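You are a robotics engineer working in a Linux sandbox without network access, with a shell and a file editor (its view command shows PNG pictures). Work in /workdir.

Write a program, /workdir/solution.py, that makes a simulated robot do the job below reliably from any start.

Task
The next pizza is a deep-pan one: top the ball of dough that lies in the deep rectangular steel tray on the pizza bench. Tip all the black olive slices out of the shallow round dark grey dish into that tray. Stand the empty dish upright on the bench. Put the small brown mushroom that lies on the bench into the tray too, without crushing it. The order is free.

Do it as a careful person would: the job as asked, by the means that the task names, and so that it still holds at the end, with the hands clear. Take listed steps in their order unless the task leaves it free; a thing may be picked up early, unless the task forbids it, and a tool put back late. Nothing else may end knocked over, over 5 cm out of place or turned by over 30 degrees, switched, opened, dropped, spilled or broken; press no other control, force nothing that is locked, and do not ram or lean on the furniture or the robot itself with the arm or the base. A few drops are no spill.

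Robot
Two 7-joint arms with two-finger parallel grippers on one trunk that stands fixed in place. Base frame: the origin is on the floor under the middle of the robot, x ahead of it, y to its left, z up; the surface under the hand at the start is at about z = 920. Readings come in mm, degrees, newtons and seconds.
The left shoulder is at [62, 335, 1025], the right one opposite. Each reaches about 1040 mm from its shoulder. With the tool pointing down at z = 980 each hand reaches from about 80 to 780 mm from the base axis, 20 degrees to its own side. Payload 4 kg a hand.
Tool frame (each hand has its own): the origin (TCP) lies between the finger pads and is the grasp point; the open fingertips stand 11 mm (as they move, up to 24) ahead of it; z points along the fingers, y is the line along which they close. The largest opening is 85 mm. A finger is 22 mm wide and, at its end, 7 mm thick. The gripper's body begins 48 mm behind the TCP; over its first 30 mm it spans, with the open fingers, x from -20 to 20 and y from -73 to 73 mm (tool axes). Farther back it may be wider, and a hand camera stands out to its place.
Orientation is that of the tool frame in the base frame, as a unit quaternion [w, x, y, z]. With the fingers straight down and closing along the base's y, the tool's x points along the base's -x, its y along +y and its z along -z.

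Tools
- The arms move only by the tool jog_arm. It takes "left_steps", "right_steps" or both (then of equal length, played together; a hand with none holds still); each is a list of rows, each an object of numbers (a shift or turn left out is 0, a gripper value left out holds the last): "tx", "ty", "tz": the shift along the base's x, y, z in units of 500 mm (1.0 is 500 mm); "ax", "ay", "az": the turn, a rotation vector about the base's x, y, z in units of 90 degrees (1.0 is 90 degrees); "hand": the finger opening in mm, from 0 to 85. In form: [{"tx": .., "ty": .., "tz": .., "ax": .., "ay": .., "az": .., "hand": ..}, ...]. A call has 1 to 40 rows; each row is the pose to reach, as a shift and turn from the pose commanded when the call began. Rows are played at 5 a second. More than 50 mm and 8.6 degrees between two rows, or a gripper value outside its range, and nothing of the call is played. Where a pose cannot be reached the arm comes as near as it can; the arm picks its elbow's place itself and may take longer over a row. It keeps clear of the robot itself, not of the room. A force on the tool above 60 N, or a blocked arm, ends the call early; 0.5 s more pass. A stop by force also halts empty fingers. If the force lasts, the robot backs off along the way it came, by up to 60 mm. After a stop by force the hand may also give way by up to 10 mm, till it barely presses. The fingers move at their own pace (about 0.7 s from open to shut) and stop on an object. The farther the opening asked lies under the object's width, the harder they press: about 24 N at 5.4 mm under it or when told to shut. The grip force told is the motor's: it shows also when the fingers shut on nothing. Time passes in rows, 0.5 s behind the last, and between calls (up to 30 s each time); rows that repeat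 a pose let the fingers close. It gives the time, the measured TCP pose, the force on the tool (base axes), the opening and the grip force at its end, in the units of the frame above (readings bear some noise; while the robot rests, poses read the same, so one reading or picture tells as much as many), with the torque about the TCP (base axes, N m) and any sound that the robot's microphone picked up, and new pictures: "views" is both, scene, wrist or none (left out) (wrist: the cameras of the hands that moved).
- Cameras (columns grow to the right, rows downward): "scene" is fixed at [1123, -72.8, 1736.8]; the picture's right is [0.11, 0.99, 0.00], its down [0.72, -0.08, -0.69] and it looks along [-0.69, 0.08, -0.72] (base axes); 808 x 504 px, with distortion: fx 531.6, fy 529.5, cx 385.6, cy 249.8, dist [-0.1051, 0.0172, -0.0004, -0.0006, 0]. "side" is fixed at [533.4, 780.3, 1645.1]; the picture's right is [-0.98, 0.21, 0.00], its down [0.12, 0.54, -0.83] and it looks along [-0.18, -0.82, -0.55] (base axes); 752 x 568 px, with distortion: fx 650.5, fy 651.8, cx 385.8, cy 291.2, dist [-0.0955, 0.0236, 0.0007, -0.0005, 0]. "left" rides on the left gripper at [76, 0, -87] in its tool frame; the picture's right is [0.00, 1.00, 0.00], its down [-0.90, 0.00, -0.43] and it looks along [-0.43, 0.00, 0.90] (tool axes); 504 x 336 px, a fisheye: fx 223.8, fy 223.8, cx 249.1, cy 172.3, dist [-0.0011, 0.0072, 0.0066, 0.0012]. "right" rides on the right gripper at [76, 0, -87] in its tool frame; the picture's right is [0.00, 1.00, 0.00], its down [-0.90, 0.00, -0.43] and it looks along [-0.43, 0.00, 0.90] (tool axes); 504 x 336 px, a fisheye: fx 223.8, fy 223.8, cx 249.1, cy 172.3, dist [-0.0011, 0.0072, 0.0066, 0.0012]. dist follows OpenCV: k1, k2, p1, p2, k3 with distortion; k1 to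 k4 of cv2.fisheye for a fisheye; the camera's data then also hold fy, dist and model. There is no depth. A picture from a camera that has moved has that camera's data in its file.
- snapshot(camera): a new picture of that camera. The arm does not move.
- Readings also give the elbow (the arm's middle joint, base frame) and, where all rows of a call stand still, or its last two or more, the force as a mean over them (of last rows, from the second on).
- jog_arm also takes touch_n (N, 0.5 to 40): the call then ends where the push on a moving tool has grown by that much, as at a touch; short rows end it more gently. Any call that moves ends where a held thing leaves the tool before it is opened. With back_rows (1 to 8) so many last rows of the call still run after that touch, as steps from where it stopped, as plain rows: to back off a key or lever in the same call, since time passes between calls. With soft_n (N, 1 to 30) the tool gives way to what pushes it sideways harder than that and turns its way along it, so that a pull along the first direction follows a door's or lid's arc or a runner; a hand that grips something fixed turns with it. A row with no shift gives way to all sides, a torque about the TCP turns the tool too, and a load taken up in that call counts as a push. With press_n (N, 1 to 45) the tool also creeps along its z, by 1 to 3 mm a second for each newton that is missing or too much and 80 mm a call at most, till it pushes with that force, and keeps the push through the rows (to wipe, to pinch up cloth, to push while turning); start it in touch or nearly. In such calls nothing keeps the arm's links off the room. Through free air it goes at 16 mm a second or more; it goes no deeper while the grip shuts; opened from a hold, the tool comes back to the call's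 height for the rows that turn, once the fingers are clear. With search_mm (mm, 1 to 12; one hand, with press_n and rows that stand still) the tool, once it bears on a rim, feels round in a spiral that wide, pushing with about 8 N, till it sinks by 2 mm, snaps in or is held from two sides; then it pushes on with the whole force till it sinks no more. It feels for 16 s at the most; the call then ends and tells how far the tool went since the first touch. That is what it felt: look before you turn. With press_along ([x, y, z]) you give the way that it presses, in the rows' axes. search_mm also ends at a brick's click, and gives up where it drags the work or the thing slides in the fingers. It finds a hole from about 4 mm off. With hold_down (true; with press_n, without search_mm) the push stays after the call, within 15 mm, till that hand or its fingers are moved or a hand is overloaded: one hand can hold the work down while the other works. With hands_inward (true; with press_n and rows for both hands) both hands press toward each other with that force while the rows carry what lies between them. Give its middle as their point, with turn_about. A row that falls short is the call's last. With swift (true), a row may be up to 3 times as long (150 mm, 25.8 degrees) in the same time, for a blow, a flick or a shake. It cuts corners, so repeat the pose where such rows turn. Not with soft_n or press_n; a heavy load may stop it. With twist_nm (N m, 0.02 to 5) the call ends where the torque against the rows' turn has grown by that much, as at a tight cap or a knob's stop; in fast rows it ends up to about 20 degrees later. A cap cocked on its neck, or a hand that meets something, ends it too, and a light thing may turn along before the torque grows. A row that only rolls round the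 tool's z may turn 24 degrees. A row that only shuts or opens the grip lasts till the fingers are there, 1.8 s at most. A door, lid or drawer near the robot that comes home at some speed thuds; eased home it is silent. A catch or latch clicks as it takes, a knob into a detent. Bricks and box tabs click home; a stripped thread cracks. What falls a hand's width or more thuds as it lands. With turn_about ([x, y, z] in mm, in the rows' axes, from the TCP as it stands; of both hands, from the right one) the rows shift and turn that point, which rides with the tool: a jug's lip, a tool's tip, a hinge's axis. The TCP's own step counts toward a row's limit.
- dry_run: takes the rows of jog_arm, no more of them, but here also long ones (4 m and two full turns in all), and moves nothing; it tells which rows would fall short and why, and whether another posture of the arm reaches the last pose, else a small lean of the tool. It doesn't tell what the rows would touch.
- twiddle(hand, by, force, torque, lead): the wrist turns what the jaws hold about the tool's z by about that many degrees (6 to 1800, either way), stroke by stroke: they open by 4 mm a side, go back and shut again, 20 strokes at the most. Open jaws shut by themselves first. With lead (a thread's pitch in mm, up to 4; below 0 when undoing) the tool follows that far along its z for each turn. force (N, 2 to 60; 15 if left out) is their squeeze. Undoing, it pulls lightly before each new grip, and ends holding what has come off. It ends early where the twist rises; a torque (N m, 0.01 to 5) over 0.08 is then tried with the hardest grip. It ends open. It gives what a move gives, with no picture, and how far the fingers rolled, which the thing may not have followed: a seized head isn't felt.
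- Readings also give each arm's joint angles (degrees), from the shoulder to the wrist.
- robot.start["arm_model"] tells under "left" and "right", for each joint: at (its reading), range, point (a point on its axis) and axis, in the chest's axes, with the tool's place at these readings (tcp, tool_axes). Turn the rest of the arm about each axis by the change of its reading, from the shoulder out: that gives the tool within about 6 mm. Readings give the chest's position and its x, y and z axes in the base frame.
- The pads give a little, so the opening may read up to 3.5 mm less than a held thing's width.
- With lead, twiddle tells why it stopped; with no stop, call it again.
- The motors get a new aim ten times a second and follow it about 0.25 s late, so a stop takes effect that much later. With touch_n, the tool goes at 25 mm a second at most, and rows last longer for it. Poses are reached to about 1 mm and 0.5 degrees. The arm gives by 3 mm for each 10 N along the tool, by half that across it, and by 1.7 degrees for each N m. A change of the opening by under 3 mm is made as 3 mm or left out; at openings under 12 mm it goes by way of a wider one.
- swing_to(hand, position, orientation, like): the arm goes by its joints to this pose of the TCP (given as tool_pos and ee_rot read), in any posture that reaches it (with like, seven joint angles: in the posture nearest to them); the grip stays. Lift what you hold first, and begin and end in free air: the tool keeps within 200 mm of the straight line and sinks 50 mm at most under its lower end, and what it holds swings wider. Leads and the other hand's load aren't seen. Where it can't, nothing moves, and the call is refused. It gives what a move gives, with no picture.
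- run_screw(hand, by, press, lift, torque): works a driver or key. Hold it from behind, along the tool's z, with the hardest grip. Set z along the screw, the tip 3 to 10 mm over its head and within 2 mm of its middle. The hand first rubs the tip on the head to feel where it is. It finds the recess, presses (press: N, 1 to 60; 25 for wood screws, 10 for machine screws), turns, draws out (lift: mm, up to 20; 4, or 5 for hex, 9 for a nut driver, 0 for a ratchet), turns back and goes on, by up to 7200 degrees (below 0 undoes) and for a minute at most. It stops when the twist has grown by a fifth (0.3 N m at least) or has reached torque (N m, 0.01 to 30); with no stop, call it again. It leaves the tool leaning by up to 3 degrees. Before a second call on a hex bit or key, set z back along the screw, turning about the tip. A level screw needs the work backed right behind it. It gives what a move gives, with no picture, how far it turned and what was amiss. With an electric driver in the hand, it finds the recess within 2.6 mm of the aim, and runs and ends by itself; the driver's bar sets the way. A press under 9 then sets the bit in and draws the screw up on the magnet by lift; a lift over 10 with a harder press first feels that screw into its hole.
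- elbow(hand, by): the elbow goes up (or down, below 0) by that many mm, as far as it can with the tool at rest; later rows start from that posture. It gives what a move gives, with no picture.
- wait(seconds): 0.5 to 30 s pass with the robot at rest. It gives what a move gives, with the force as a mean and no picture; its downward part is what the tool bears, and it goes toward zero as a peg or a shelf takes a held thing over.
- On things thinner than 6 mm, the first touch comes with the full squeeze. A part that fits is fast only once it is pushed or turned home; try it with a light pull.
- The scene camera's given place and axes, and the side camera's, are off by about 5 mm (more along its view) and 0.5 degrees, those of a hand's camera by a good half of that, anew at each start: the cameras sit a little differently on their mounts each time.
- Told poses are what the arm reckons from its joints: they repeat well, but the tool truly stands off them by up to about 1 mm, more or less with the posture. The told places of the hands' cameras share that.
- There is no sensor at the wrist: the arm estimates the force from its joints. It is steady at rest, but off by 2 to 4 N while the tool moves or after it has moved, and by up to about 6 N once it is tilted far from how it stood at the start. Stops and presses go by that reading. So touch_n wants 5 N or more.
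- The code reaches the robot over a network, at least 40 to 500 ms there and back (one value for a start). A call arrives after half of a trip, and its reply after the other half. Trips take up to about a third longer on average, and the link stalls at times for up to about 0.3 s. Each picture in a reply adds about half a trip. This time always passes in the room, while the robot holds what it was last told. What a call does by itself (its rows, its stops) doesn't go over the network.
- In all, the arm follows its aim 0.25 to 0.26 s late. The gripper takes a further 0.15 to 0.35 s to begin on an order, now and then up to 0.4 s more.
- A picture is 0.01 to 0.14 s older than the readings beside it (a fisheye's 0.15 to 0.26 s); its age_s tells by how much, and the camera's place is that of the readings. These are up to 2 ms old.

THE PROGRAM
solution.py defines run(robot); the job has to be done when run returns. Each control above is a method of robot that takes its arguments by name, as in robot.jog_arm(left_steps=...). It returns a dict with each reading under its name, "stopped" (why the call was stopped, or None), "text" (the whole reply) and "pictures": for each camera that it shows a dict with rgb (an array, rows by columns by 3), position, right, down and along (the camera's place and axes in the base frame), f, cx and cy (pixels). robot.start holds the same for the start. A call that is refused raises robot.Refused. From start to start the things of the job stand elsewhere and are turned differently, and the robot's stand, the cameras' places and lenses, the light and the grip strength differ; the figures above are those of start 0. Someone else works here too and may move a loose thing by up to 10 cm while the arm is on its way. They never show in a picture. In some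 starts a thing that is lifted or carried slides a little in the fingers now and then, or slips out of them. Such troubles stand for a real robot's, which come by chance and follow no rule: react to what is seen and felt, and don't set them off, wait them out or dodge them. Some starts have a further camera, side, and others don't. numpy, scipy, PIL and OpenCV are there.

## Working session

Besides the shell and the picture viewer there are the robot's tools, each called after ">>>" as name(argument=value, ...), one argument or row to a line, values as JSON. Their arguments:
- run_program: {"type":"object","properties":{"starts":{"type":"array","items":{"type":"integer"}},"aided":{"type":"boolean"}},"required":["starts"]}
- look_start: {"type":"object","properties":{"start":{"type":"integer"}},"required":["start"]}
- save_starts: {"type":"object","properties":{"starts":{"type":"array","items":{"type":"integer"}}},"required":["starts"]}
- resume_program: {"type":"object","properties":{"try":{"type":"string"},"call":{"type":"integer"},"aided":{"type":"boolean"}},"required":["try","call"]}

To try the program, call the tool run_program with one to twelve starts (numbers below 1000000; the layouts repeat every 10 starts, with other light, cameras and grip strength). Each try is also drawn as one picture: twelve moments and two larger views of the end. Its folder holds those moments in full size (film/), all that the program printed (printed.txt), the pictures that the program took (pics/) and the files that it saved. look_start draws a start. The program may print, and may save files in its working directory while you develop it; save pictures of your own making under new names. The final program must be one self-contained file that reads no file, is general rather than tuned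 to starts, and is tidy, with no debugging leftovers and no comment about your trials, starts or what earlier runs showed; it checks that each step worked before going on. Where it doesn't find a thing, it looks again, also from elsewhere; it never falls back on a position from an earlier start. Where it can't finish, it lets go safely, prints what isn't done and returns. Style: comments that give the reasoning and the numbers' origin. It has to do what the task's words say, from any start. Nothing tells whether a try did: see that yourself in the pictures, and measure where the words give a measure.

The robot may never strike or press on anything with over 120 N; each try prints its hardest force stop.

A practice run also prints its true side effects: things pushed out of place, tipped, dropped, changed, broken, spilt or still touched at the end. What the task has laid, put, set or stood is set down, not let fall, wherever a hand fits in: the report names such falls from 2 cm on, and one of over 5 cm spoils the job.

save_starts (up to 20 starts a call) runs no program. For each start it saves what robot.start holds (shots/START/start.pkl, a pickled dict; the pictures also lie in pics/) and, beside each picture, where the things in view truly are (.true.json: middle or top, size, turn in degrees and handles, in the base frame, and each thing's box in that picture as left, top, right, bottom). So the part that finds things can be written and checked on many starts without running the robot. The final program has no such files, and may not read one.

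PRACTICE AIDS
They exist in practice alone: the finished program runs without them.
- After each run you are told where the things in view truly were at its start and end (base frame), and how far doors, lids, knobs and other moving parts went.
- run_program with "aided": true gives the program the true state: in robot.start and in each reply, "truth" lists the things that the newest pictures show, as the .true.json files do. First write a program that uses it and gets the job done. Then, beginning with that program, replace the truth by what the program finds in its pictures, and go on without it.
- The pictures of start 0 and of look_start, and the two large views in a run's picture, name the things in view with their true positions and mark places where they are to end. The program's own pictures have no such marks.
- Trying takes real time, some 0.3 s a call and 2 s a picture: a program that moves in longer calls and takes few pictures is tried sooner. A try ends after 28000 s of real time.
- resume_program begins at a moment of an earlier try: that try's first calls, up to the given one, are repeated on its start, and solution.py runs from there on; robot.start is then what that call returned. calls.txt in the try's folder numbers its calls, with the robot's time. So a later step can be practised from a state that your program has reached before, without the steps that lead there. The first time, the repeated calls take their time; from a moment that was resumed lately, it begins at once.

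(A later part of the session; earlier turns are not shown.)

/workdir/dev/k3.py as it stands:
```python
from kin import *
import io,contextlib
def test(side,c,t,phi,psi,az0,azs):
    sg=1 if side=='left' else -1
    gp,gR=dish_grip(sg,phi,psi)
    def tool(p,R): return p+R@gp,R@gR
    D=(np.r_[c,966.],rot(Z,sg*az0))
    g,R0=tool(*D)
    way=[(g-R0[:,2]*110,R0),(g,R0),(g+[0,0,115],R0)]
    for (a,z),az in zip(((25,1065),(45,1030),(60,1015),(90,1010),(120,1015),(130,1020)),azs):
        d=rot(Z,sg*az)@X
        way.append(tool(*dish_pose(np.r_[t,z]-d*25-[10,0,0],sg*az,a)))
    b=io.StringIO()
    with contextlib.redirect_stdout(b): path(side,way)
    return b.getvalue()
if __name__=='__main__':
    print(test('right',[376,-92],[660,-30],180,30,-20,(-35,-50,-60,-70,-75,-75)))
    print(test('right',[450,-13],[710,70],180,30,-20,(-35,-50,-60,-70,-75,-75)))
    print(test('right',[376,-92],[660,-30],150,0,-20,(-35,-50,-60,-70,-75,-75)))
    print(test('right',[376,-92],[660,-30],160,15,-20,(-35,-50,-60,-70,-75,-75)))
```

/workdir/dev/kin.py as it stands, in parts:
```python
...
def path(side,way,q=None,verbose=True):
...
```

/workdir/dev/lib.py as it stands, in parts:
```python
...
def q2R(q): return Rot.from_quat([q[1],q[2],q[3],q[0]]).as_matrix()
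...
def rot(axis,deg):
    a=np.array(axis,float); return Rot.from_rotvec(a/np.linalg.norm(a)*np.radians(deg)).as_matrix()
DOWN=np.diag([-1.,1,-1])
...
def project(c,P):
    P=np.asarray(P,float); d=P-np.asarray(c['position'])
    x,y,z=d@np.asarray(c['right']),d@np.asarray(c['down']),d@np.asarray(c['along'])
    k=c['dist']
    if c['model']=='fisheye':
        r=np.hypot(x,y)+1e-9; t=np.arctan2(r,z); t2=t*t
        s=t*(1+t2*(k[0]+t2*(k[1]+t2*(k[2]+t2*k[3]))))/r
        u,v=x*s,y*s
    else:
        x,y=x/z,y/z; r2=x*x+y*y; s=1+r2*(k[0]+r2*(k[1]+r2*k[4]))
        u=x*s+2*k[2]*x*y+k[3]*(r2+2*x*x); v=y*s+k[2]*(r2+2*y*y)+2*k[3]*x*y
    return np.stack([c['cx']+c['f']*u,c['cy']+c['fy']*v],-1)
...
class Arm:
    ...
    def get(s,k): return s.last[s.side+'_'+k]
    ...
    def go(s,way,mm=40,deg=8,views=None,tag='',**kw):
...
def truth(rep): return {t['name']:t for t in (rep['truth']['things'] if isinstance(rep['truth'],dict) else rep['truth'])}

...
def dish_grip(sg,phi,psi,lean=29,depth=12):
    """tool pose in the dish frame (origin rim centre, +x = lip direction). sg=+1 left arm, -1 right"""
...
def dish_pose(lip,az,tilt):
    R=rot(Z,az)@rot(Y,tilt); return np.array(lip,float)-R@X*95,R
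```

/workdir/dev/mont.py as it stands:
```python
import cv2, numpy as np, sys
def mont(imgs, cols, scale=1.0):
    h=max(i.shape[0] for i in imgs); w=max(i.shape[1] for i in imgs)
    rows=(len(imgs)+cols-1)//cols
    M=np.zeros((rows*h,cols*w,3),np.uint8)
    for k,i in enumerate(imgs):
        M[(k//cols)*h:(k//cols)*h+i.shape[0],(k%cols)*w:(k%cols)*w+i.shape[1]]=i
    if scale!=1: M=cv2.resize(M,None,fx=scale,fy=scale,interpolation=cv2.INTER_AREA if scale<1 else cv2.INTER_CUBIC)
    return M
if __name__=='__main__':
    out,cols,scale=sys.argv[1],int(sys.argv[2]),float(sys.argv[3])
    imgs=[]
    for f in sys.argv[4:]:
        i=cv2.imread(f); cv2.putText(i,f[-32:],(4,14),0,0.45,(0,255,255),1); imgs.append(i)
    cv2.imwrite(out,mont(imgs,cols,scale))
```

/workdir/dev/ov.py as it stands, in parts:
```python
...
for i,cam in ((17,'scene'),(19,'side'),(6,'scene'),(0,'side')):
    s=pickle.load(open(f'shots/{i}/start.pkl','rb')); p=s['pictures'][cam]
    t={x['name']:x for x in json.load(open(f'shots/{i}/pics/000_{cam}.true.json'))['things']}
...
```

```bash
cd /workdir/dev; sed -i 's/,-20,(-35,-50,-60,-70,-75,-75)/,30,(35,50,60,70,75,75)/' k3.py; python3 k3.py
```

```text
[ 233.  -73. 1039.] [-10. -44. -52. 131. -27.  41.  38.] err 0.0 elbow [-233. -285. 1324.] wrist [  43. -142. 1273.]
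[300. -48. 956.] [-37. -30. -85. 138. -35.  11.  44.] err 0.0 elbow [-116. -210. 1388.] wrist [ 110. -117. 1190.]
[ 300.  -48. 1071.] [-22. -35. -57. 123. -26.  39.  43.] err 0.0 elbow [-170. -245. 1367.] wrist [ 110. -117. 1305.]
[ 490.   82. 1133.] [-101.  -29. -112.   76.  -44.   67.   44.] err 0.0 elbow [  85. -124. 1391.] wrist [ 386.  -34. 1400.]
[ 546.   94. 1152.] [-120.  -34. -118.   63.  -58.   80.   28.] err 0.0 elbow [ 167. -112. 1369.] wrist [ 475.  -62. 1409.]
[ 587.   79. 1168.] [-130.  -36. -122.   61.  -69.   82.   21.] err 0.0 elbow [ 210. -131. 1364.] wrist [ 522. -118. 1398.]
[ 638.    3. 1193.] [-150.  -36. -132.   72.  -91.   89.   23.] err 0.0 elbow [ 271. -192. 1362.] wrist [ 573. -270. 1322.]
[ 665.  -85. 1178.] [-168.  -44. -143.   84. -111.  104.   29.] err 0.0 elbow [ 344. -251. 1326.] wrist [ 585. -384. 1174.]
[ 672. -112. 1167.] [-173.  -49. -148.   85. -117.  110.   29.] err 0.0 elbow [ 373. -273. 1300.] wrist [ 590. -406. 1115.]

[ 307.    6. 1039.] [-31. -13. -93. 120.  29.  32. -19.] err 0.2 elbow [ -34. -288. 1433.] wrist [ 117.  -63. 1273.]
[374.  31. 956.] [ -73.  -24. -122.  123.   18.   10.   -7.] err 0.0 elbow [  -8. -163. 1405.] wrist [ 184.  -38. 1190.]
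[ 374.   31. 1071.] [ -61.  -11. -115.  110.   24.   34.   -6.] err 0.0 elbow [   4. -260. 1436.] wrist [ 184.  -38. 1305.]
[ 540.  182. 1133.] [-121.  -36. -145.   51.  -29.   68.   25.] err 0.0 elbow [ 175. -106. 1362.] wrist [ 436.   66. 1400.]
[ 596.  194. 1152.] [-136.  -45. -149.   32.  -42.   79.    7.] err 0.0 elbow [ 262. -110. 1322.] wrist [ 525.   38. 1409.]
[ 637.  179. 1168.] [-144.  -45. -153.   32.  -51.   77.   -1.] err 0.0 elbow [ 292. -138. 1319.] wrist [ 572.  -18. 1398.]
[ 688.  103. 1193.] [-160.  -41. -164.   54.  -75.   69.   10.] err 0.0 elbow [ 312. -218. 1342.] wrist [ 623. -170. 1322.]
[ 715.   15. 1178.] [-175.  -45. -174.   73. -102.   78.   28.] err 0.0 elbow [ 356. -285. 1320.] wrist [ 635. -284. 1174.]
[ 722.  -12. 1167.] [-175.  -50. -170.   75. -112.   88.   30.] err 0.0 elbow [ 382. -282. 1292.] wrist [ 640. -306. 1115.]

[ 235.  -92. 1052.] [  4. -17. -60. 118.  13.  58.  19.] err 0.0 elbow [ -67. -347. 1425.] wrist [  85.  -92. 1322.]
[288. -92. 956.] [ -45.  -13. -102.  129.   21.   34.   15.] err 0.1 elbow [ -21. -267. 1433.] wrist [ 138.  -92. 1226.]
[ 288.  -92. 1071.] [ -1. -12. -58. 114.  16.  58.  25.] err 0.1 elbow [ -36. -337. 1434.] wrist [ 138.  -92. 1341.]
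[ 474.   40. 1128.] [ 11.  33. -59.  62.  30.  84.  21.] err 0.0 elbow [ 282. -294. 1380.] wrist [ 428.  -20. 1428.]
[ 518.   59. 1143.] [  8.  41. -59.  48.  20.  87.  13.] err 0.0 elbow [ 332. -300. 1345.] wrist [ 524.  -65. 1427.]
[ 552.   52. 1158.] [ -1.  45. -63.  49.  11.  81.   9.] err 0.0 elbow [ 351. -342. 1329.] wrist [ 572. -133. 1406.]
[ 597.  -12. 1181.] [-24.  54. -76.  62.  -7.  65.  14.] err 0.0 elbow [ 366. -475. 1275.] wrist [ 619. -292. 1311.]
[ 621.  -91. 1168.] [-38.  76. -87.  75. -19.  54.  28.] err 0.0 elbow [ 374. -588. 1134.] wrist [ 626. -400. 1145.]
[ 628. -116. 1158.] [-39.  85. -90.  75. -22.  55.  32.] err 0.0 elbow [ 378. -603. 1071.] wrist [ 630. -416. 1083.]

[ 234.  -96. 1048.] [ -1. -32. -47. 127. -12.  47.  43.] err 0.0 elbow [-170. -332. 1377.] wrist [  77. -150. 1310.]
[290. -77. 956.] [-33. -21. -80. 136.  -9.  20.  40.] err 0.0 elbow [ -75. -256. 1416.] wrist [ 133. -131. 1217.]
[ 290.  -77. 1071.] [-10. -24. -51. 120.  -8.  46.  44.] err 0.0 elbow [-115. -309. 1407.] wrist [ 133. -131. 1332.]
[ 477.   55. 1130.] [  2.  31. -65.  72.  28.  70.  12.] err 0.2 elbow [ 271. -333. 1389.] wrist [ 415.  -55. 1413.]
[ 526.   72. 1148.] [ -1.  38. -65.  61.  19.  70.   3.] err 0.0 elbow [ 316. -341. 1359.] wrist [ 499.  -91. 1410.]
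[ 563.   61. 1163.] [ -9.  42. -68.  62.  11.  64.  -1.] err 0.0 elbow [ 332. -381. 1342.] wrist [ 541. -150. 1388.]
[ 610.   -7. 1187.] [-30.  55. -82.  73.  -5.  48.   4.] err 0.0 elbow [ 350. -507. 1273.] wrist [ 582. -295. 1296.]
[ 635.  -91. 1174.] [-41.  80. -94.  84. -14.  37.  16.] err 0.0 elbow [ 363. -612. 1102.] wrist [ 587. -394. 1137.]
[ 642. -116. 1163.] [-42.  90. -98.  85. -16.  37.  20.] err 0.0 elbow [ 364. -621. 1030.] wrist [ 591. -409. 1078.]
```

```bash
cd /workdir; cat > dev/e4.py <<'E'
def main(robot,log):
    T=truth(robot.start)
    L=Arm(robot,'left',log); A=Arm(robot,'right',log)
    t=np.array(T['dough tray']['centre'])
    L.go([([380,380,1180],DOWN)],tag='park')
    sg=-1
    for phi,psi in ((150,0),(180,30),(165,15),(125,0)):
        c=np.array(T['stoneware dish']['centre'])
        gp,gR=dish_grip(sg,phi,psi)
        tool=lambda p,R:(p+R@gp,R@gR)
        az0=phi-140 if psi==0 else 30
        g,R0=tool(np.r_[c[:2],966.],rot(Z,sg*(180-phi if psi==0 else 20)))
        def rep(tag):
            d=truth(A.last)['stoneware dish']; p=np.array(A.get('tool_pos')); R=q2R(A.get('ee_rot'))
            n=R@gR.T@Z
            print(phi,psi,tag,'ctr in tool',(R.T@(np.array(d['centre'])-p)).round(1),'tilt',d['tilt'],'exp',round(np.degrees(np.arccos(min(1,n[2]))),1),'w',A.get('width'),'g',A.get('finger_force'))
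        A.go([(g-R0[:,2]*110,R0,20)],tag='pre')
        A.go([(g,R0,20)],mm=15,tag='at')
        A.go([(g,R0,0)]*5,views='wrist',tag='shut'); rep('shut')
        A.go([(g+[0,0,10],R0)],mm=4,tag='l10')
        A.go([(g+[0,0,115],R0)],mm=20,views='wrist',tag='lift'); rep('lift')
        way=[]
        for (a,z),az in zip(((25,1065),(45,1035),(60,1020),(90,1015),(120,1020)),(35,50,60,70,75)):
            d=rot(Z,sg*az)@X
            way.append(tool(*dish_pose(np.r_[t[:2],z]-d*25-[10,0,0],sg*az,a)))
        A.go(way[:4],mm=20,deg=3,views='wrist',tag='90'); rep('90')
        A.go(way[4:],mm=20,deg=3,views='wrist',tag='120'); rep('120')
        A.go([(p+[0,0,15],R) for p,R in way[::-1]]+[(g+[0,0,115],R0)],views='wrist',tag='back'); rep('back')
        A.go([(g+[0,0,20],R0)],mm=25,tag='down')
        A.go([(g+[0,0,1],R0)],mm=5,tag='down')
        A.go([(A.p,R0,20)]*4,tag='open')
        A.go([(g-R0[:,2]*110,R0,20)],mm=20,views='wrist',tag='pre')
        T=truth(A.last)
E
cat dev/lib.py dev/e4.py > solution.py
```

```text
(no output)
```

>>> run_program(
  starts=[0],
  aided=true,
)

```text
start 0: the program ran to its end; ended at 138 s after 49 calls; force stops 0; side effects: none; picture: runs/006_start0/film.png
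truly, at the start (base frame, mm): stoneware dish middle [376.0, -92.0, 943.0], turned 98.0 degrees; dough tray middle [660.0, -30.0, 970.0], turned 90.0 degrees; pizza bench top [677.0, -360.0, 920.0], turned 90.0 degrees; mushroom middle [316.0, 215.0, 942.0], turned -165.0 degrees
truly, at the end (base frame, mm): stoneware dish middle [389.0, -105.0, 943.0], turned 87.0 degrees; dough tray middle [660.0, -30.0, 970.0], turned 90.0 degrees; pizza bench top [677.0, -360.0, 920.0], turned 90.0 degrees; mushroom middle [316.0, 215.0, 942.0], turned -165.0 degrees; sauce ladle middle [365.0, 460.0, 950.0], turned 98.0 degrees; serving spoon middle [455.0, 450.0, 931.0], turned 93.0 degrees; kitchen scale tare button middle [549.0, 420.0, 939.0], slid to -0.0 (shut 0.0, open 2.0); kitchen scale middle [635.0, 475.0, 929.0], turned -90.0 degrees
truly, parts that move: kitchen scale tare button slides from 0 (shut) to 2 (open) mm: -0 at the start, -0 to -0 on the way, -0 at the end; top bench unit drawer slides from 0 (shut) to 475 (open) mm: 0 at the start, 0 to 0 on the way, 0 at the end
150 0 shut ctr in tool [-0.9 72.9 53.1] tilt 0 exp 0.4 w 6.0 g 23.9
150 0 lift ctr in tool [-2.  72.7 53.8] tilt 0 exp 0.3 w 6.0 g 23.2
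150 0 90 ctr in tool [-5.3 74.1 55.8] tilt 89 exp 89.9 w 4.4 g 21.8
150 0 120 ctr in tool [-11.3  76.3  49.3] tilt 111 exp 119.9 w 4.8 g 22.1
150 0 back ctr in tool [-11.5  73.6  54.8] tilt 7 exp 0.6 w 4.4 g 22.0
180 30 shut ctr in tool [-26.4  72.3  46.1] tilt 0 exp 0.6 w 5.2 g 22.8
180 30 lift ctr in tool [-29.2  73.6  49.6] tilt 1 exp 0.9 w 4.8 g 21.8
180 30 90 ctr in tool [-26.3  76.9  53.9] tilt 84 exp 89.6 w 2.8 g 20.0
180 30 120 ctr in tool [-26.1  77.4  53.7] tilt 114 exp 119.8 w 3.2 g 20.1
180 30 back ctr in tool [-26.3  75.3  55.9] tilt 4 exp 0.5 w 3.2 g 19.7
OFF [ 1.39439577  4.41089247 10.29543649]
OFF [ 0.6 -3.2 -8.4]
165 15 shut ctr in tool [-14.   73.1  50.8] tilt 0 exp 0.2 w 6.4 g 23.5
165 15 lift ctr in tool [-18.6  69.9  53.2] tilt 3 exp 0.8 w 6.4 g 23.7
165 15 90 ctr in tool [-14.5  73.2  49. ] tilt 89 exp 90.0 w 6.4 g 24.2
165 15 120 ctr in tool [-16.3  75.7  46.3] tilt 114 exp 119.9 w 6.0 g 24.0
165 15 back ctr in tool [-23.9  70.3  56.7] tilt 3 exp 0.6 w 6.0 g 23.8
125 0 shut ctr in tool [ 2.5 72.4 52.2] tilt 0 exp 0.2 w 5.6 g 23.0
125 0 lift ctr in tool [ 3.4 71.8 53.4] tilt 1 exp 0.1 w 5.6 g 22.9
125 0 90 ctr in tool [ 0.8 72.4 52.2] tilt 89 exp 89.9 w 5.6 g 22.9
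125 0 120 ctr in tool [ 1.6 72.4 51.4] tilt 119 exp 120.0 w 5.6 g 23.0
125 0 back ctr in tool [ 2.7 71.5 53.3] tilt 1 exp 0.0 w 5.6 g 23.2
```

```bash
cd /workdir; R=$(ls -d runs/*|tail -n1); head -n 12 $R/printed.txt; python3 dev/mont.py v/a.png 6 0.65 $(ls $R/pics/*right.png | tail -n +2)
```

```text
150 0 shut ctr in tool [-0.9 72.9 53.1] tilt 0 exp 0.4 w 6.0 g 23.9
150 0 lift ctr in tool [-2.  72.7 53.8] tilt 0 exp 0.3 w 6.0 g 23.2
150 0 90 ctr in tool [-5.3 74.1 55.8] tilt 89 exp 89.9 w 4.4 g 21.8
150 0 120 ctr in tool [-11.3  76.3  49.3] tilt 111 exp 119.9 w 4.8 g 22.1
150 0 back ctr in tool [-11.5  73.6  54.8] tilt 7 exp 0.6 w 4.4 g 22.0
180 30 shut ctr in tool [-26.4  72.3  46.1] tilt 0 exp 0.6 w 5.2 g 22.8
180 30 lift ctr in tool [-29.2  73.6  49.6] tilt 1 exp 0.9 w 4.8 g 21.8
180 30 90 ctr in tool [-26.3  76.9  53.9] tilt 84 exp 89.6 w 2.8 g 20.0
180 30 120 ctr in tool [-26.1  77.4  53.7] tilt 114 exp 119.8 w 3.2 g 20.1
180 30 back ctr in tool [-26.3  75.3  55.9] tilt 4 exp 0.5 w 3.2 g 19.7
OFF [ 1.39439577  4.41089247 10.29543649]
OFF [ 0.6 -3.2 -8.4]
```

View /workdir/v/a.png

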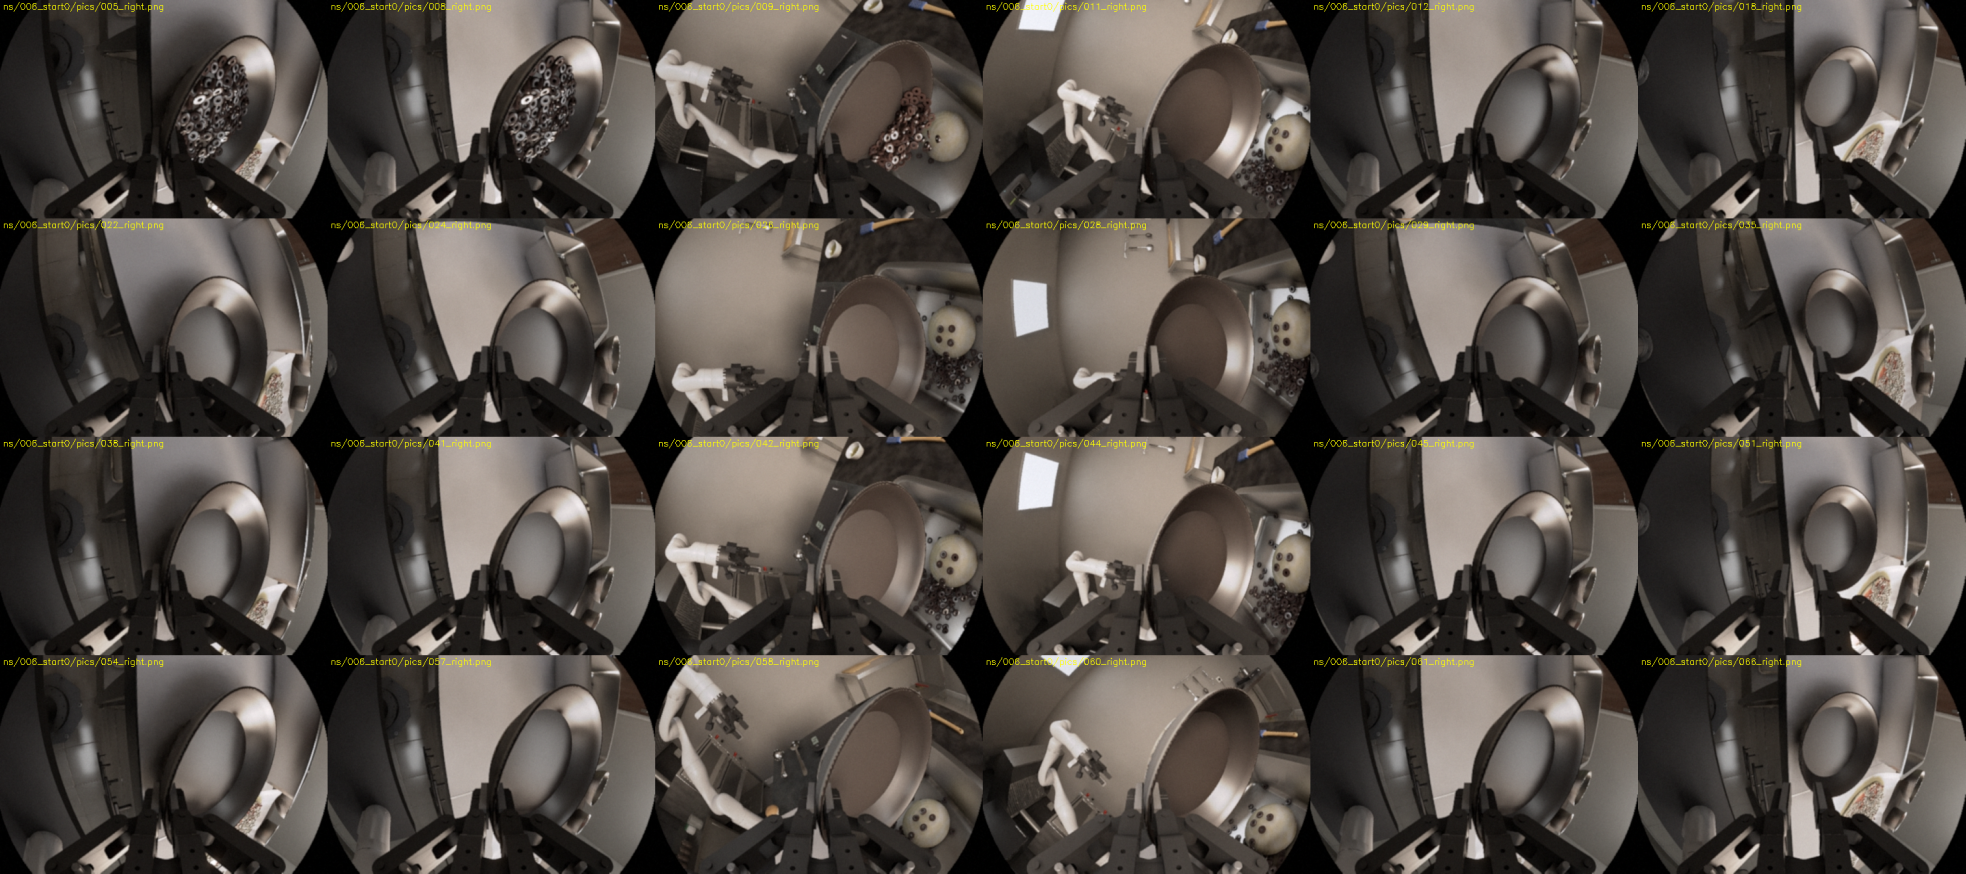

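```bash
cd /workdir; cat > dev/e4.py <<'E'
def main(robot,log):
    T=truth(robot.start)
    L=Arm(robot,'left',log); A=Arm(robot,'right',log)
    t=np.array(T['dough tray']['centre'])
    L.go([([380,380,1180],DOWN)],tag='park')
    sg=-1; out=[]
    for phi,psi in ((125,0),(150,0),(180,30),(125,0)):
        c=np.array(T['stoneware dish']['centre'])
        gp,gR=dish_grip(sg,phi,psi)
        tool=lambda p,R:(p+R@gp,R@gR)
        g,R0=tool(np.r_[c[:2],966.],rot(Z,sg*(180-phi if psi==0 else 20)))
        rec=[]
        def rep(tag):
            d=truth(A.last)['stoneware dish']; p=np.array(A.get('tool_pos')); R=q2R(A.get('ee_rot'))
            rec.append((tag,R.T@(np.array(d['centre'])-p),A.get('width')))
        A.go([(g-R0[:,2]*110,R0,20)],tag='pre',views='wrist')
        A.go([(g,R0,20)],mm=15,tag='at')
        A.go([(g,R0,0)]*5,tag='shut'); rep('shut')
        A.go([(g+[0,0,10],R0)],mm=4,tag='l10')
        A.go([(g+[0,0,115],R0)],mm=20,tag='lift'); rep('lift')
        way=[]
        for (a,z),az in zip(((25,1065),(45,1035),(60,1020),(75,1015),(90,1015),(105,1020),(120,1020)),(35,50,60,65,70,73,75)):
            d=rot(Z,sg*az)@X
            way.append(tool(*dish_pose(np.r_[t[:2],z]-d*25-[10,0,0],sg*az,a)))
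            A.go(way[-1:],mm=20,deg=3,tag=str(a)); rep(a)
        A.go([(p+[0,0,15],R) for p,R in way[::-1]]+[(g+[0,0,115],R0)],tag='back'); rep('back')
        out.append(f"{phi} {psi} g={A.get('finger_force')} {rec[0][1].round()} "+' '.join(f"{t}:{(v-rec[0][1])[0]:.0f},{(v-rec[0][1])[1]:.0f},{(v-rec[0][1])[2]:.0f}/{w}" for t,v,w in rec))
        A.go([(g+[0,0,20],R0)],mm=25,tag='down')
        A.go([(g+[0,0,1],R0)],mm=5,tag='down')
        A.go([(A.p,R0,20)]*4,tag='open')
        A.go([(g-R0[:,2]*110,R0,20)],mm=20,tag='pre')
        T=truth(A.last)
    print('\n'.join(out))
E
cat dev/lib.py dev/e4.py > solution.py
```

```text
(no output)
```

>>> run_program(
  starts=[11,4,8],
  aided=true,
)

```text
start 11: the program ran to its end; ended at 153 s after 69 calls; force stops 0; side effects: none; picture: runs/007_start11/film.png
truly, at the start (base frame, mm): stoneware dish middle [350.0, -113.0, 943.0], turned 90.0 degrees; dough tray middle [610.0, -30.0, 970.0], turned 90.0 degrees; pizza bench top [627.0, -360.0, 920.0], turned 90.0 degrees; mushroom middle [337.0, 120.0, 942.0], turned 158.0 degrees
truly, at the end (base frame, mm): stoneware dish middle [392.0, -56.0, 943.0], turned 87.0 degrees; dough tray middle [614.0, -30.0, 970.0], turned 90.0 degrees; pizza bench top [627.0, -360.0, 920.0], turned 90.0 degrees; mushroom middle [337.0, 120.0, 942.0], turned 158.0 degrees; kitchen scale tare button middle [499.0, 420.0, 939.0], slid to -0.0 (shut 0.0, open 2.0); sauce ladle middle [315.0, 460.0, 950.0], turned 98.0 degrees; serving spoon middle [405.0, 450.0, 931.0], turned 93.0 degrees; kitchen scale middle [585.0, 475.0, 929.0], turned -90.0 degrees; dough ball middle [644.0, -30.0, 944.0]
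truly, parts that move: kitchen scale tare button slides from 0 (shut) to 2 (open) mm: -0 at the start, -0 to -0 on the way, -0 at the end; top bench unit drawer slides from 0 (shut) to 475 (open) mm: 0 at the start, 0 to 0 on the way, 0 at the end
125 0 g=41.2 [ 1. 72. 53.] shut:0,0,0/4.3 lift:0,-0,-0/4.3 25:0,-1,0/4.3 45:-0,-1,-0/4.3 60:-1,-0,-0/4.3 75:-1,-0,1/4.3 90:-1,0,0/4.8 105:-0,-0,0/4.8 120:-0,0,-1/4.8 back:-0,-0,0/4.3
150 0 g=33.2 [41. 91. 16.] shut:0,0,0/0.0 lift:21,-50,153/0.0 25:-172,-136,141/0.0 45:-241,-82,129/0.0 60:-275,-42,107/0.0 75:-294,-13,87/0.0 90:-306,12,60/0.0 105:-311,30,38/0.0 120:-309,38,10/0.0 back:22,-50,153/0.0
180 30 g=40.9 [-28.  73.  46.] shut:0,0,0/6.0 lift:-2,-1,-1/5.5 25:-2,0,-0/5.5 45:-2,0,-1/5.5 60:-1,1,-1/5.5 75:-1,1,-1/5.5 90:-2,1,-2/5.5 105:-1,1,-2/5.5 120:-0,2,-2/5.5 back:0,2,1/4.3
125 0 g=42.2 [ 2. 72. 53.] shut:0,0,0/5.5 lift:1,0,2/5.5 25:1,-0,1/5.5 45:0,-0,1/5.5 60:0,-0,1/5.5 75:-1,1,0/5.5 90:-0,1,0/5.5 105:-1,1,-1/5.5 120:-0,1,0/5.5 back:-2,1,1/5.2

start 4: the program ran to its end; ended at 162 s after 69 calls; force stops 0; side effects: none; picture: runs/007_start4/film.png
truly, at the start (base frame, mm): stoneware dish middle [395.0, -13.0, 943.0], turned -2.0 degrees; dough tray middle [660.0, 20.0, 970.0], turned 90.0 degrees; pizza bench top [677.0, -310.0, 920.0], turned 90.0 degrees; mushroom middle [587.0, 264.0, 942.0], turned 2.0 degrees
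truly, at the end (base frame, mm): stoneware dish middle [413.0, -27.0, 943.0], turned -11.0 degrees; dough tray middle [660.0, 20.0, 970.0], turned 90.0 degrees; pizza bench top [677.0, -310.0, 920.0], turned 90.0 degrees; mushroom middle [587.0, 264.0, 942.0], turned 2.0 degrees; sauce ladle middle [365.0, 510.0, 950.0], turned 98.0 degrees; kitchen scale tare button middle [549.0, 470.0, 939.0], slid to -0.0 (shut 0.0, open 2.0); serving spoon middle [455.0, 500.0, 931.0], turned 93.0 degrees; kitchen scale middle [635.0, 525.0, 929.0], turned -90.0 degrees; dough ball middle [690.0, 20.0, 944.0]
truly, parts that move: kitchen scale tare button slides from 0 (shut) to 2 (open) mm: -0 at the start, -0 to -0 on the way, -0 at the end; top bench unit drawer slides from 0 (shut) to 475 (open) mm: 0 at the start, 0 to 0 on the way, 0 at the end
125 0 g=29.8 [-1. 73. 53.] shut:0,0,0/5.9 lift:-0,-0,0/5.9 25:-1,-1,-1/5.9 45:-1,0,-0/5.9 60:-2,0,-0/6.4 75:-1,-0,-0/6.4 90:-2,0,-1/6.4 105:-2,-0,-1/6.4 120:-1,-0,-1/6.4 back:-8,-2,1/5.9
150 0 g=25.9 [ 1. 73. 53.] shut:0,0,0/4.8 lift:-0,-1,-1/4.8 25:-1,-0,-0/4.8 45:-1,1,-1/4.8 60:-0,-0,-1/4.5 75:-0,1,-1/4.5 90:-0,-0,-1/4.5 105:-4,1,-0/4.5 120:-4,2,-0/4.5 back:-4,2,4/3.6
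180 30 g=26.0 [-26.  73.  45.] shut:0,0,0/5.3 lift:-1,3,3/4.5 25:-1,3,3/4.5 45:-1,3,3/4.5 60:-1,3,3/3.9 75:0,4,2/3.9 90:0,3,3/3.9 105:1,4,2/3.9 120:0,3,2/3.9 back:1,4,6/3.6
125 0 g=27.8 [ 2. 72. 53.] shut:0,0,0/4.5 lift:0,-0,-0/4.5 25:-0,1,0/4.5 45:-1,1,0/4.5 60:-0,1,-0/4.5 75:-1,1,-1/4.5 90:-1,0,-1/4.5 105:-1,0,-1/4.5 120:-1,1,-1/4.5 back:-0,0,0/4.5

start 8: the program ran to its end; ended at 151 s after 69 calls; force stops 0; side effects: none; picture: runs/007_start8/film.png
truly, at the start (base frame, mm): stoneware dish middle [400.0, -113.0, 943.0], turned 90.0 degrees; dough tray middle [660.0, -30.0, 970.0], turned 90.0 degrees; pizza bench top [677.0, -360.0, 920.0], turned 90.0 degrees; mushroom middle [434.0, 214.0, 942.0], turned -161.0 degrees
truly, at the end (base frame, mm): stoneware dish middle [411.0, -122.0, 943.0], turned 86.0 degrees; dough tray middle [660.0, -30.0, 970.0], turned 90.0 degrees; pizza bench top [677.0, -360.0, 920.0], turned 90.0 degrees; mushroom middle [434.0, 214.0, 942.0], turned -161.0 degrees; sauce ladle middle [365.0, 460.0, 950.0], turned 98.0 degrees; serving spoon middle [455.0, 450.0, 931.0], turned 93.0 degrees; kitchen scale tare button middle [549.0, 420.0, 939.0], slid to -0.0 (shut 0.0, open 2.0); kitchen scale middle [635.0, 475.0, 929.0], turned -90.0 degrees; pizza middle [568.0, -398.0, 923.0]; baking paper middle [565.0, -403.0, 924.0], its own corners [[732.0, -565.0, 971.0], [733.0, -246.0, 970.0], [388.0, -228.0, 920.0], [388.0, -576.0, 921.0]], 100% lying open; dough ball middle [690.0, -30.0, 944.0]
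truly, parts that move: kitchen scale tare button slides from 0 (shut) to 2 (open) mm: -0 at the start, -0 to -0 on the way, -0 at the end; top bench unit drawer slides from 0 (shut) to 475 (open) mm: 0 at the start, 0 to 0 on the way, 0 at the end
125 0 g=21.3 [ 1. 72. 53.] shut:0,0,0/4.8 lift:0,-0,1/4.8 25:-1,-0,1/4.8 45:-1,1,-0/4.8 60:-0,2,-2/4.8 75:-0,2,-2/4.8 90:1,2,-2/4.8 105:1,2,-3/4.8 120:1,2,-3/4.8 back:-1,-0,1/4.8
150 0 g=21.0 [ 1. 72. 53.] shut:0,0,0/4.8 lift:1,-0,1/4.8 25:0,0,2/4.8 45:1,1,0/4.8 60:0,2,-0/4.8 75:0,2,-1/4.8 90:1,2,-2/4.8 105:2,2,-2/4.8 120:2,1,-3/4.8 back:1,-1,1/4.8
180 30 g=21.5 [-27.  73.  46.] shut:0,0,0/4.8 lift:0,-0,1/5.1 25:-0,1,2/5.1 45:1,1,1/4.8 60:1,1,-0/4.8 75:2,1,-1/4.8 90:3,-0,-1/4.8 105:3,-0,-1/4.8 120:3,-0,-2/4.8 back:-0,-1,1/5.1
125 0 g=21.0 [ 1. 73. 54.] shut:0,0,0/4.8 lift:1,-0,1/4.8 25:1,-0,-0/4.8 45:-0,1,-1/4.8 60:-0,2,-2/4.8 75:0,2,-2/4.8 90:-0,2,-3/4.8 105:-4,2,-4/4.8 120:-5,3,-4/4.8 back:-7,0,-1/4.8
```

```bash
cd /workdir; python3 - <<'E'
import pickle
l=pickle.load(open('runs/007_start11/log.pkl','rb'))
for t,r in l[12:23]:
    T={x['name']:x for x in r['truth']}
    print(t,r['time_s'],r['right_tool_pos'],r['right_ft_force'],T['stoneware dish']['centre'],T['stoneware dish']['yaw'],T['stoneware dish']['tilt'],T['dough tray']['centre'], [ (k,v) for k,v in r.items() if 'sound' in k or 'heard' in k])
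keys=set()
import glob
for f in glob.glob('runs/*/log.pkl'):
    for t,r in pickle.load(open(f,'rb')):
        for ln in r['text'].splitlines():
            k=ln.split(':')[0]
            if k not in keys and not k.startswith(('left_','right_','chest','time')): keys.add(k); print(f,t,ln[:200])
        for x in r.get('truth',[]):
            if x['name']=='dough ball' and 'd' not in keys: keys.add('d'); print(x)
E
```

```text
120 30.4 [540.4, -86.1, 1150.7] [0.1, -4.1, -4.4] [602.0, -34.0, 1112.0] -20.0 120 [610.0, -30.0, 970.0] []
back 35.5 [262.4, -113.5, 1069.7] [0.0, -1.4, -4.4] [351.0, -113.0, 1058.0] 90.0 1 [610.0, -30.0, 970.0] []
down 37.0 [261.5, -113.5, 975.4] [0.3, -1.0, -3.3] [354.0, -113.0, 963.0] 90.0 3 [610.0, -30.0, 970.0] []
down 38.4 [262.0, -113.8, 959.0] [-3.3, -2.6, 8.2] [354.0, -114.0, 947.0] 90.0 3 [610.0, -30.0, 970.0] []
open 41.0 [261.7, -114.4, 959.1] [-0.3, -1.8, 1.0] [355.0, -114.0, 943.0] 89.0 0 [610.0, -30.0, 970.0] []
pre 42.8 [208.6, -113.2, 1051.6] [1.5, -0.3, 1.5] [355.0, -114.0, 943.0] 89.0 0 [610.0, -30.0, 970.0] []
pre 43.6 [213.7, -114.3, 1051.6] [-1.2, -1.4, 2.6] [355.0, -114.0, 943.0] 89.0 0 [610.0, -30.0, 970.0] []
at 45.8 [267.0, -114.3, 956.8] [-2.9, -2.4, 6.0] [362.0, -63.0, 982.0] 99.0 39 [610.0, -30.0, 970.0] []
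shut 48.4 [267.8, -113.5, 956.5] [-0.1, -0.9, 4.0] [355.0, -73.0, 987.0] 96.0 47 [610.0, -30.0, 970.0] []
l10 49.6 [267.0, -114.7, 965.3] [-0.3, -2.1, 1.7] [385.0, -52.0, 943.0] 85.0 0 [610.0, -30.0, 970.0] []
lift 51.4 [267.4, -114.4, 1070.6] [-0.3, -0.9, 1.7] [385.0, -52.0, 943.0] 85.0 0 [610.0, -30.0, 970.0] []
runs/004_start3/log.pkl above left joints allow a turn about the tool's z of: [30.0, -360.0]
{'name': 'dough ball', 'centre': [690.0, 20.0, 944.0], 'corners': [[649.0, 49.0, 938.0], [660.0, -21.0, 938.0], [731.0, -9.0, 938.0], [719.0, 61.0, 938.0]], 'top_z': 969.0}
runs/004_start3/log.pkl w47 stopped in row 4 (left hand): the held thing left the tool; the commanded pose is now the measured one
runs/007_start8/log.pkl pre right joints allow a turn about the tool's z of: [160.0, -170.0]
runs/002_start0/log.pkl overtray left hand out of reach, approached as far as the arm can: row 8 (row 8: joint 6 at its end (1 is at the shoulder); short by 27.0 mm and 0.0 degrees)
runs/003_start9/log.pkl snap taken
runs/003_start9/log.pkl a15 right hand out of reach, approached as far as the arm can: row 15 (row 15: joint 4 at its end (1 is at the shoulder); short by 5.0 mm and 0.0 degrees)
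```

```bash
cd /workdir; sed -n 17,24p runs/007_start11/calls.txt | cut -c1-150; cat > dev/e5.py <<'E'
def main(robot,log):
    A=Arm(robot,'right',log)
    gp,gR=dish_grip(-1,150,0)
    R=rot(Z,-30); g,R0=np.array([355,-114,966.])+R@gp,R@gR
    for k in (110,95,80,65,50,40,30,20,10,0):
        A.go([(g-R0[:,2]*k,R0,20)],mm=15.1,views='wrist' if k in(110,30) else None)
        d=truth(A.last)['stoneware dish']
        print(k,A.last['time_s'],A.get('tool_pos'),A.get('width'),A.get('joint angles'),d['centre'],d['tilt'],d['yaw'])
E
cat dev/lib.py dev/e5.py > solution.py
```

```text
17 41.0 s jog_arm
18 42.8 s jog_arm
19 43.6 s jog_arm
20 45.8 s jog_arm
21 48.4 s jog_arm
22 49.6 s jog_arm
23 51.4 s jog_arm
24 54.4 s jog_arm
```

>>> resume_program(
  try="runs/007_start11",
  call=19,
  aided=true,
)

```text
start 11: the program ran to its end; ended at 54 s after 10 calls; force stops 0; side effects: olive dish tipped; olive dish is still touched; picture: runs/008_start11/film.png
truly, at the start (base frame, mm): stoneware dish middle [350.0, -113.0, 943.0], turned 90.0 degrees; dough tray middle [610.0, -30.0, 970.0], turned 90.0 degrees; pizza bench top [627.0, -360.0, 920.0], turned 90.0 degrees; mushroom middle [337.0, 120.0, 942.0], turned 158.0 degrees
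truly, at the end (base frame, mm): stoneware dish middle [350.0, -77.0, 983.0], turned 90.0 degrees; dough tray middle [610.0, -30.0, 970.0], turned 90.0 degrees; pizza bench top [627.0, -360.0, 920.0], turned 90.0 degrees; mushroom middle [337.0, 120.0, 942.0], turned 158.0 degrees; kitchen scale tare button middle [499.0, 420.0, 939.0], slid to -0.0 (shut 0.0, open 2.0); sauce ladle middle [315.0, 460.0, 950.0], turned 98.0 degrees; serving spoon middle [405.0, 450.0, 931.0], turned 93.0 degrees; kitchen scale middle [585.0, 475.0, 929.0], turned -90.0 degrees; top bench unit drawer middle [478.0, -340.0, 744.0], slid to 0.0 (shut 0.0, open 475.0); pizza middle [518.0, -398.0, 923.0]; baking paper middle [515.0, -403.0, 924.0], its own corners [[682.0, -565.0, 971.0], [683.0, -246.0, 970.0], [338.0, -228.0, 920.0], [338.0, -576.0, 921.0]], 100% lying open; dough ball middle [640.0, -30.0, 944.0]
truly, parts that move: kitchen scale tare button slides from 0 (shut) to 2 (open) mm: -0 at the start, -0 to -0 on the way, -0 at the end; top bench unit drawer slides from 0 (shut) to 475 (open) mm: 0 at the start, 0 to 0 on the way, 0 at the end
110 44.5 [213.6, -114.2, 1051.8] 19.9 [4.8, -25.4, -54.2, 120.9, 4.9, 59.0, 29.0] [355.0, -114.0, 943.0] 0 89.0
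95 45.3 [221.8, -114.4, 1038.7] 19.9 [2.8, -24.1, -56.2, 122.7, 5.9, 55.9, 28.1] [355.0, -114.0, 943.0] 0 89.0
80 46.1 [228.7, -114.2, 1025.3] 19.9 [0.4, -22.7, -58.7, 124.6, 6.9, 52.6, 26.9] [355.0, -92.0, 943.0] 0 90.0
65 46.8 [235.9, -113.9, 1011.8] 19.9 [-3.1, -21.7, -61.7, 126.4, 7.6, 49.1, 26.4] [355.0, -62.0, 943.0] 0 90.0
50 47.6 [242.6, -114.4, 999.8] 19.9 [-6.5, -20.4, -64.9, 128.0, 8.8, 46.0, 25.3] [355.0, -62.0, 943.0] 0 90.0
40 48.4 [247.9, -114.6, 990.6] 19.9 [-9.5, -19.5, -67.7, 129.1, 9.8, 43.6, 24.3] [355.0, -62.0, 943.0] 0 90.0
30 49.2 [252.3, -114.0, 982.0] 19.9 [-13.1, -18.7, -71.1, 130.1, 10.8, 41.2, 23.4] [355.0, -62.0, 943.0] 0 90.0
OFF [-1.02152304  0.4         9.00304234]
20 50.0 [256.6, -113.6, 982.0] 21.6 [-14.6, -19.0, -72.3, 130.3, 11.5, 40.3, 22.7] [355.0, -62.0, 943.0] 0 90.0
OFF [ 0.33038076 -0.3        -8.05076059]
10 52.2 [262.8, -114.3, 956.2] 22.1 [-25.2, -16.5, -81.6, 132.7, 12.4, 35.0, 22.5] [346.0, -78.0, 983.0] 41 89.0
0 53.5 [266.9, -113.8, 955.8] 22.1 [-26.8, -17.3, -82.9, 133.0, 12.8, 33.9, 22.5] [350.0, -77.0, 983.0] 41 90.0
```

```bash
cd /workdir; cat > dev/hand.py <<'E'
import sys; sys.path.insert(0,'dev')
from lib import *
from mont import mont
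out=[]
cands=[]
for i in range(20):
    s=pickle.load(open(f'shots/{i}/start.pkl','rb'))
    for cam in('scene','side'):
        for h in('left','right'):
            c=s['pictures'][cam]; p=np.array(s[h+'_tool_pos']); v=c['position']-p-[0,0,100]; d=np.linalg.norm(v); v/=d
            u=project(c,p+[0,0,250])
            if 0<u[0]<c['rgb'].shape[1] and 0<u[1]: cands.append((i,cam,h,v,d))
for ax,key in ((0,lambda a:-abs(a[3][1])+a[4]/3000),(1,lambda a:-abs(a[3][0])+a[4]/3000)):
    for i,cam,h,v,d in sorted(cands,key=key)[:2 if ax==0 else 1]:
        s=pickle.load(open(f'shots/{i}/start.pkl','rb')); c=s['pictures'][cam]; p=np.array(s[h+'_tool_pos']); R=q2R(s[h+'_ee_rot'])
        a,z=np.meshgrid(np.arange(-130,130,.5),np.arange(-270,50,.5))
        P=p+a[...,None]*R[:,ax]+z[...,None]*R[:,2]
        uv=project(c,P).astype(np.float32)
        im=cv2.remap((255*(c['rgb'][:,:,::-1]/255)**0.6).astype(np.uint8),uv[...,0],uv[...,1],cv2.INTER_CUBIC)
        for k in range(-120,130,20):
            for j in range(-260,50,20): cv2.circle(im,((k+130)*2,(j+270)*2),2,(0,0,255) if k%100==0 or j%100==0 else (0,255,0),-1)
        cv2.putText(im,f'{i} {cam} {h} {v.round(2)}',(4,14),0,.5,(0,255,255),1)
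        out.append(im)
cv2.imwrite('v/a.png',mont(out,3))
E
python3 dev/hand.py
```

```text
(no output)
```

View /workdir/v/a.png

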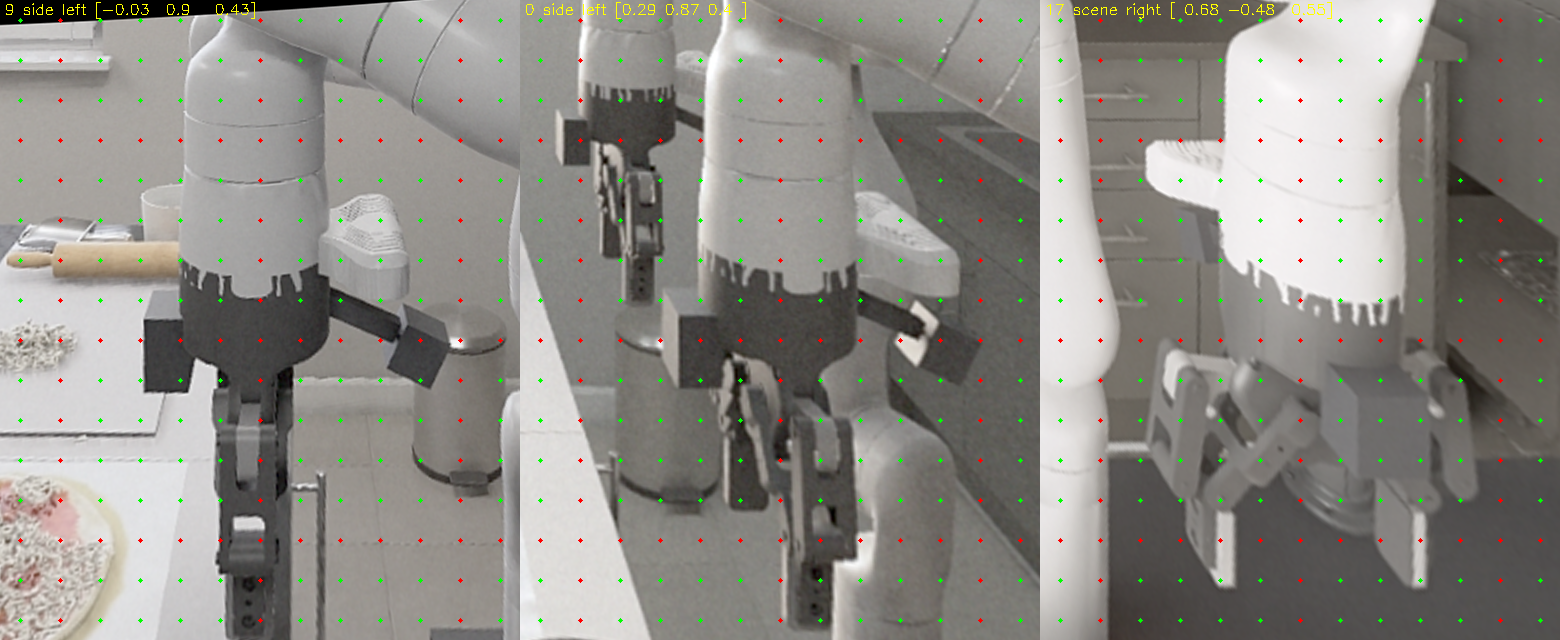

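>>> save_starts(
  starts=[20,21,22,23,24,25,26,27,28,29,30,31,32,33,34,35,36,37,38,39],
)

```text
shots/20: start.pkl, pics/000_scene.true.json, pics/000_right.true.json, pics/000_left.true.json, pics/000_side.true.json
shots/21: start.pkl, pics/000_scene.true.json, pics/000_right.true.json, pics/000_left.true.json, pics/000_side.true.json
shots/22: start.pkl, pics/000_scene.true.json, pics/000_right.true.json, pics/000_left.true.json, pics/000_side.true.json
shots/23: start.pkl, pics/000_scene.true.json, pics/000_right.true.json, pics/000_left.true.json, pics/000_side.true.json
shots/24: start.pkl, pics/000_scene.true.json, pics/000_right.true.json, pics/000_left.true.json, pics/000_side.true.json
shots/25: start.pkl, pics/000_scene.true.json, pics/000_right.true.json, pics/000_left.true.json, pics/000_side.true.json
shots/26: start.pkl, pics/000_scene.true.json, pics/000_right.true.json, pics/000_left.true.json, pics/000_side.true.json
shots/27: start.pkl, pics/000_scene.true.json, pics/000_right.true.json, pics/000_left.true.json, pics/000_side.true.json
shots/28: start.pkl, pics/000_scene.true.json, pics/000_right.true.json, pics/000_left.true.json, pics/000_side.true.json
shots/29: start.pkl, pics/000_scene.true.json, pics/000_right.true.json, pics/000_left.true.json, pics/000_side.true.json
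shots/30: start.pkl, pics/000_scene.true.json, pics/000_right.true.json, pics/000_left.true.json, pics/000_side.true.json
shots/31: start.pkl, pics/000_scene.true.json, pics/000_right.true.json, pics/000_left.true.json, pics/000_side.true.json
shots/32: start.pkl, pics/000_scene.true.json, pics/000_right.true.json, pics/000_left.true.json, pics/000_side.true.json
shots/33: start.pkl, pics/000_scene.true.json, pics/000_right.true.json, pics/000_left.true.json, pics/000_side.true.json
shots/34: start.pkl, pics/000_scene.true.json, pics/000_right.true.json, pics/000_left.true.json, pics/000_side.true.json
shots/35: start.pkl, pics/000_scene.true.json, pics/000_right.true.json, pics/000_left.true.json, pics/000_side.true.json
shots/36: start.pkl, pics/000_scene.true.json, pics/000_right.true.json, pics/000_left.true.json, pics/000_side.true.json
shots/37: start.pkl, pics/000_scene.true.json, pics/000_right.true.json, pics/000_left.true.json, pics/000_side.true.json
shots/38: start.pkl, pics/000_scene.true.json, pics/000_right.true.json, pics/000_left.true.json, pics/000_side.true.json
shots/39: start.pkl, pics/000_scene.true.json, pics/000_right.true.json, pics/000_left.true.json, pics/000_side.true.json
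```

```bash
cd /workdir; cat > dev/rect.py <<'E'
import sys,json; sys.path.insert(0,'dev')
from lib import *
from mont import mont
out=[]
for i in (0,3,6,18):
    s=pickle.load(open(f'shots/{i}/start.pkl','rb'))
    t={x['name']:x for x in json.load(open(f'shots/{i}/pics/000_scene.true.json'))['things']}['dough tray']['centre']
    for cam in ('scene','side','left','right'):
        c=s['pictures'][cam]
        y,x=np.meshgrid(np.arange(-210,210,1.),np.arange(-170,170,1.))
        uv=project(c,np.stack([x+t[0],y+t[1],0*x+1020],-1)).astype(np.float32)
        im=cv2.remap(c['rgb'][:,:,::-1],uv[...,0],uv[...,1],cv2.INTER_CUBIC)
        for a,b in ((162.5,132.5),(147.5,117.5)):
            for k in np.linspace(-1,1,7):
                for p in ((k*a*.7,b),(k*a*.7,-b),(a,k*b*.7),(-a,k*b*.7)): cv2.circle(im,(int(p[0]+210),int(p[1]+170)),1,(0,0,255),-1)
        out.append(im)
cv2.imwrite('v/a.png',mont(out,4))
E
python3 dev/rect.py; for i in $(seq 20 39); do ls shots/$i/pics | grep -c side; done | tr '\n' ' '
```

```text
3 3 3 3 3 3 3 3 3 3 3 3 3 3 3 3 3 3 3 3 
```

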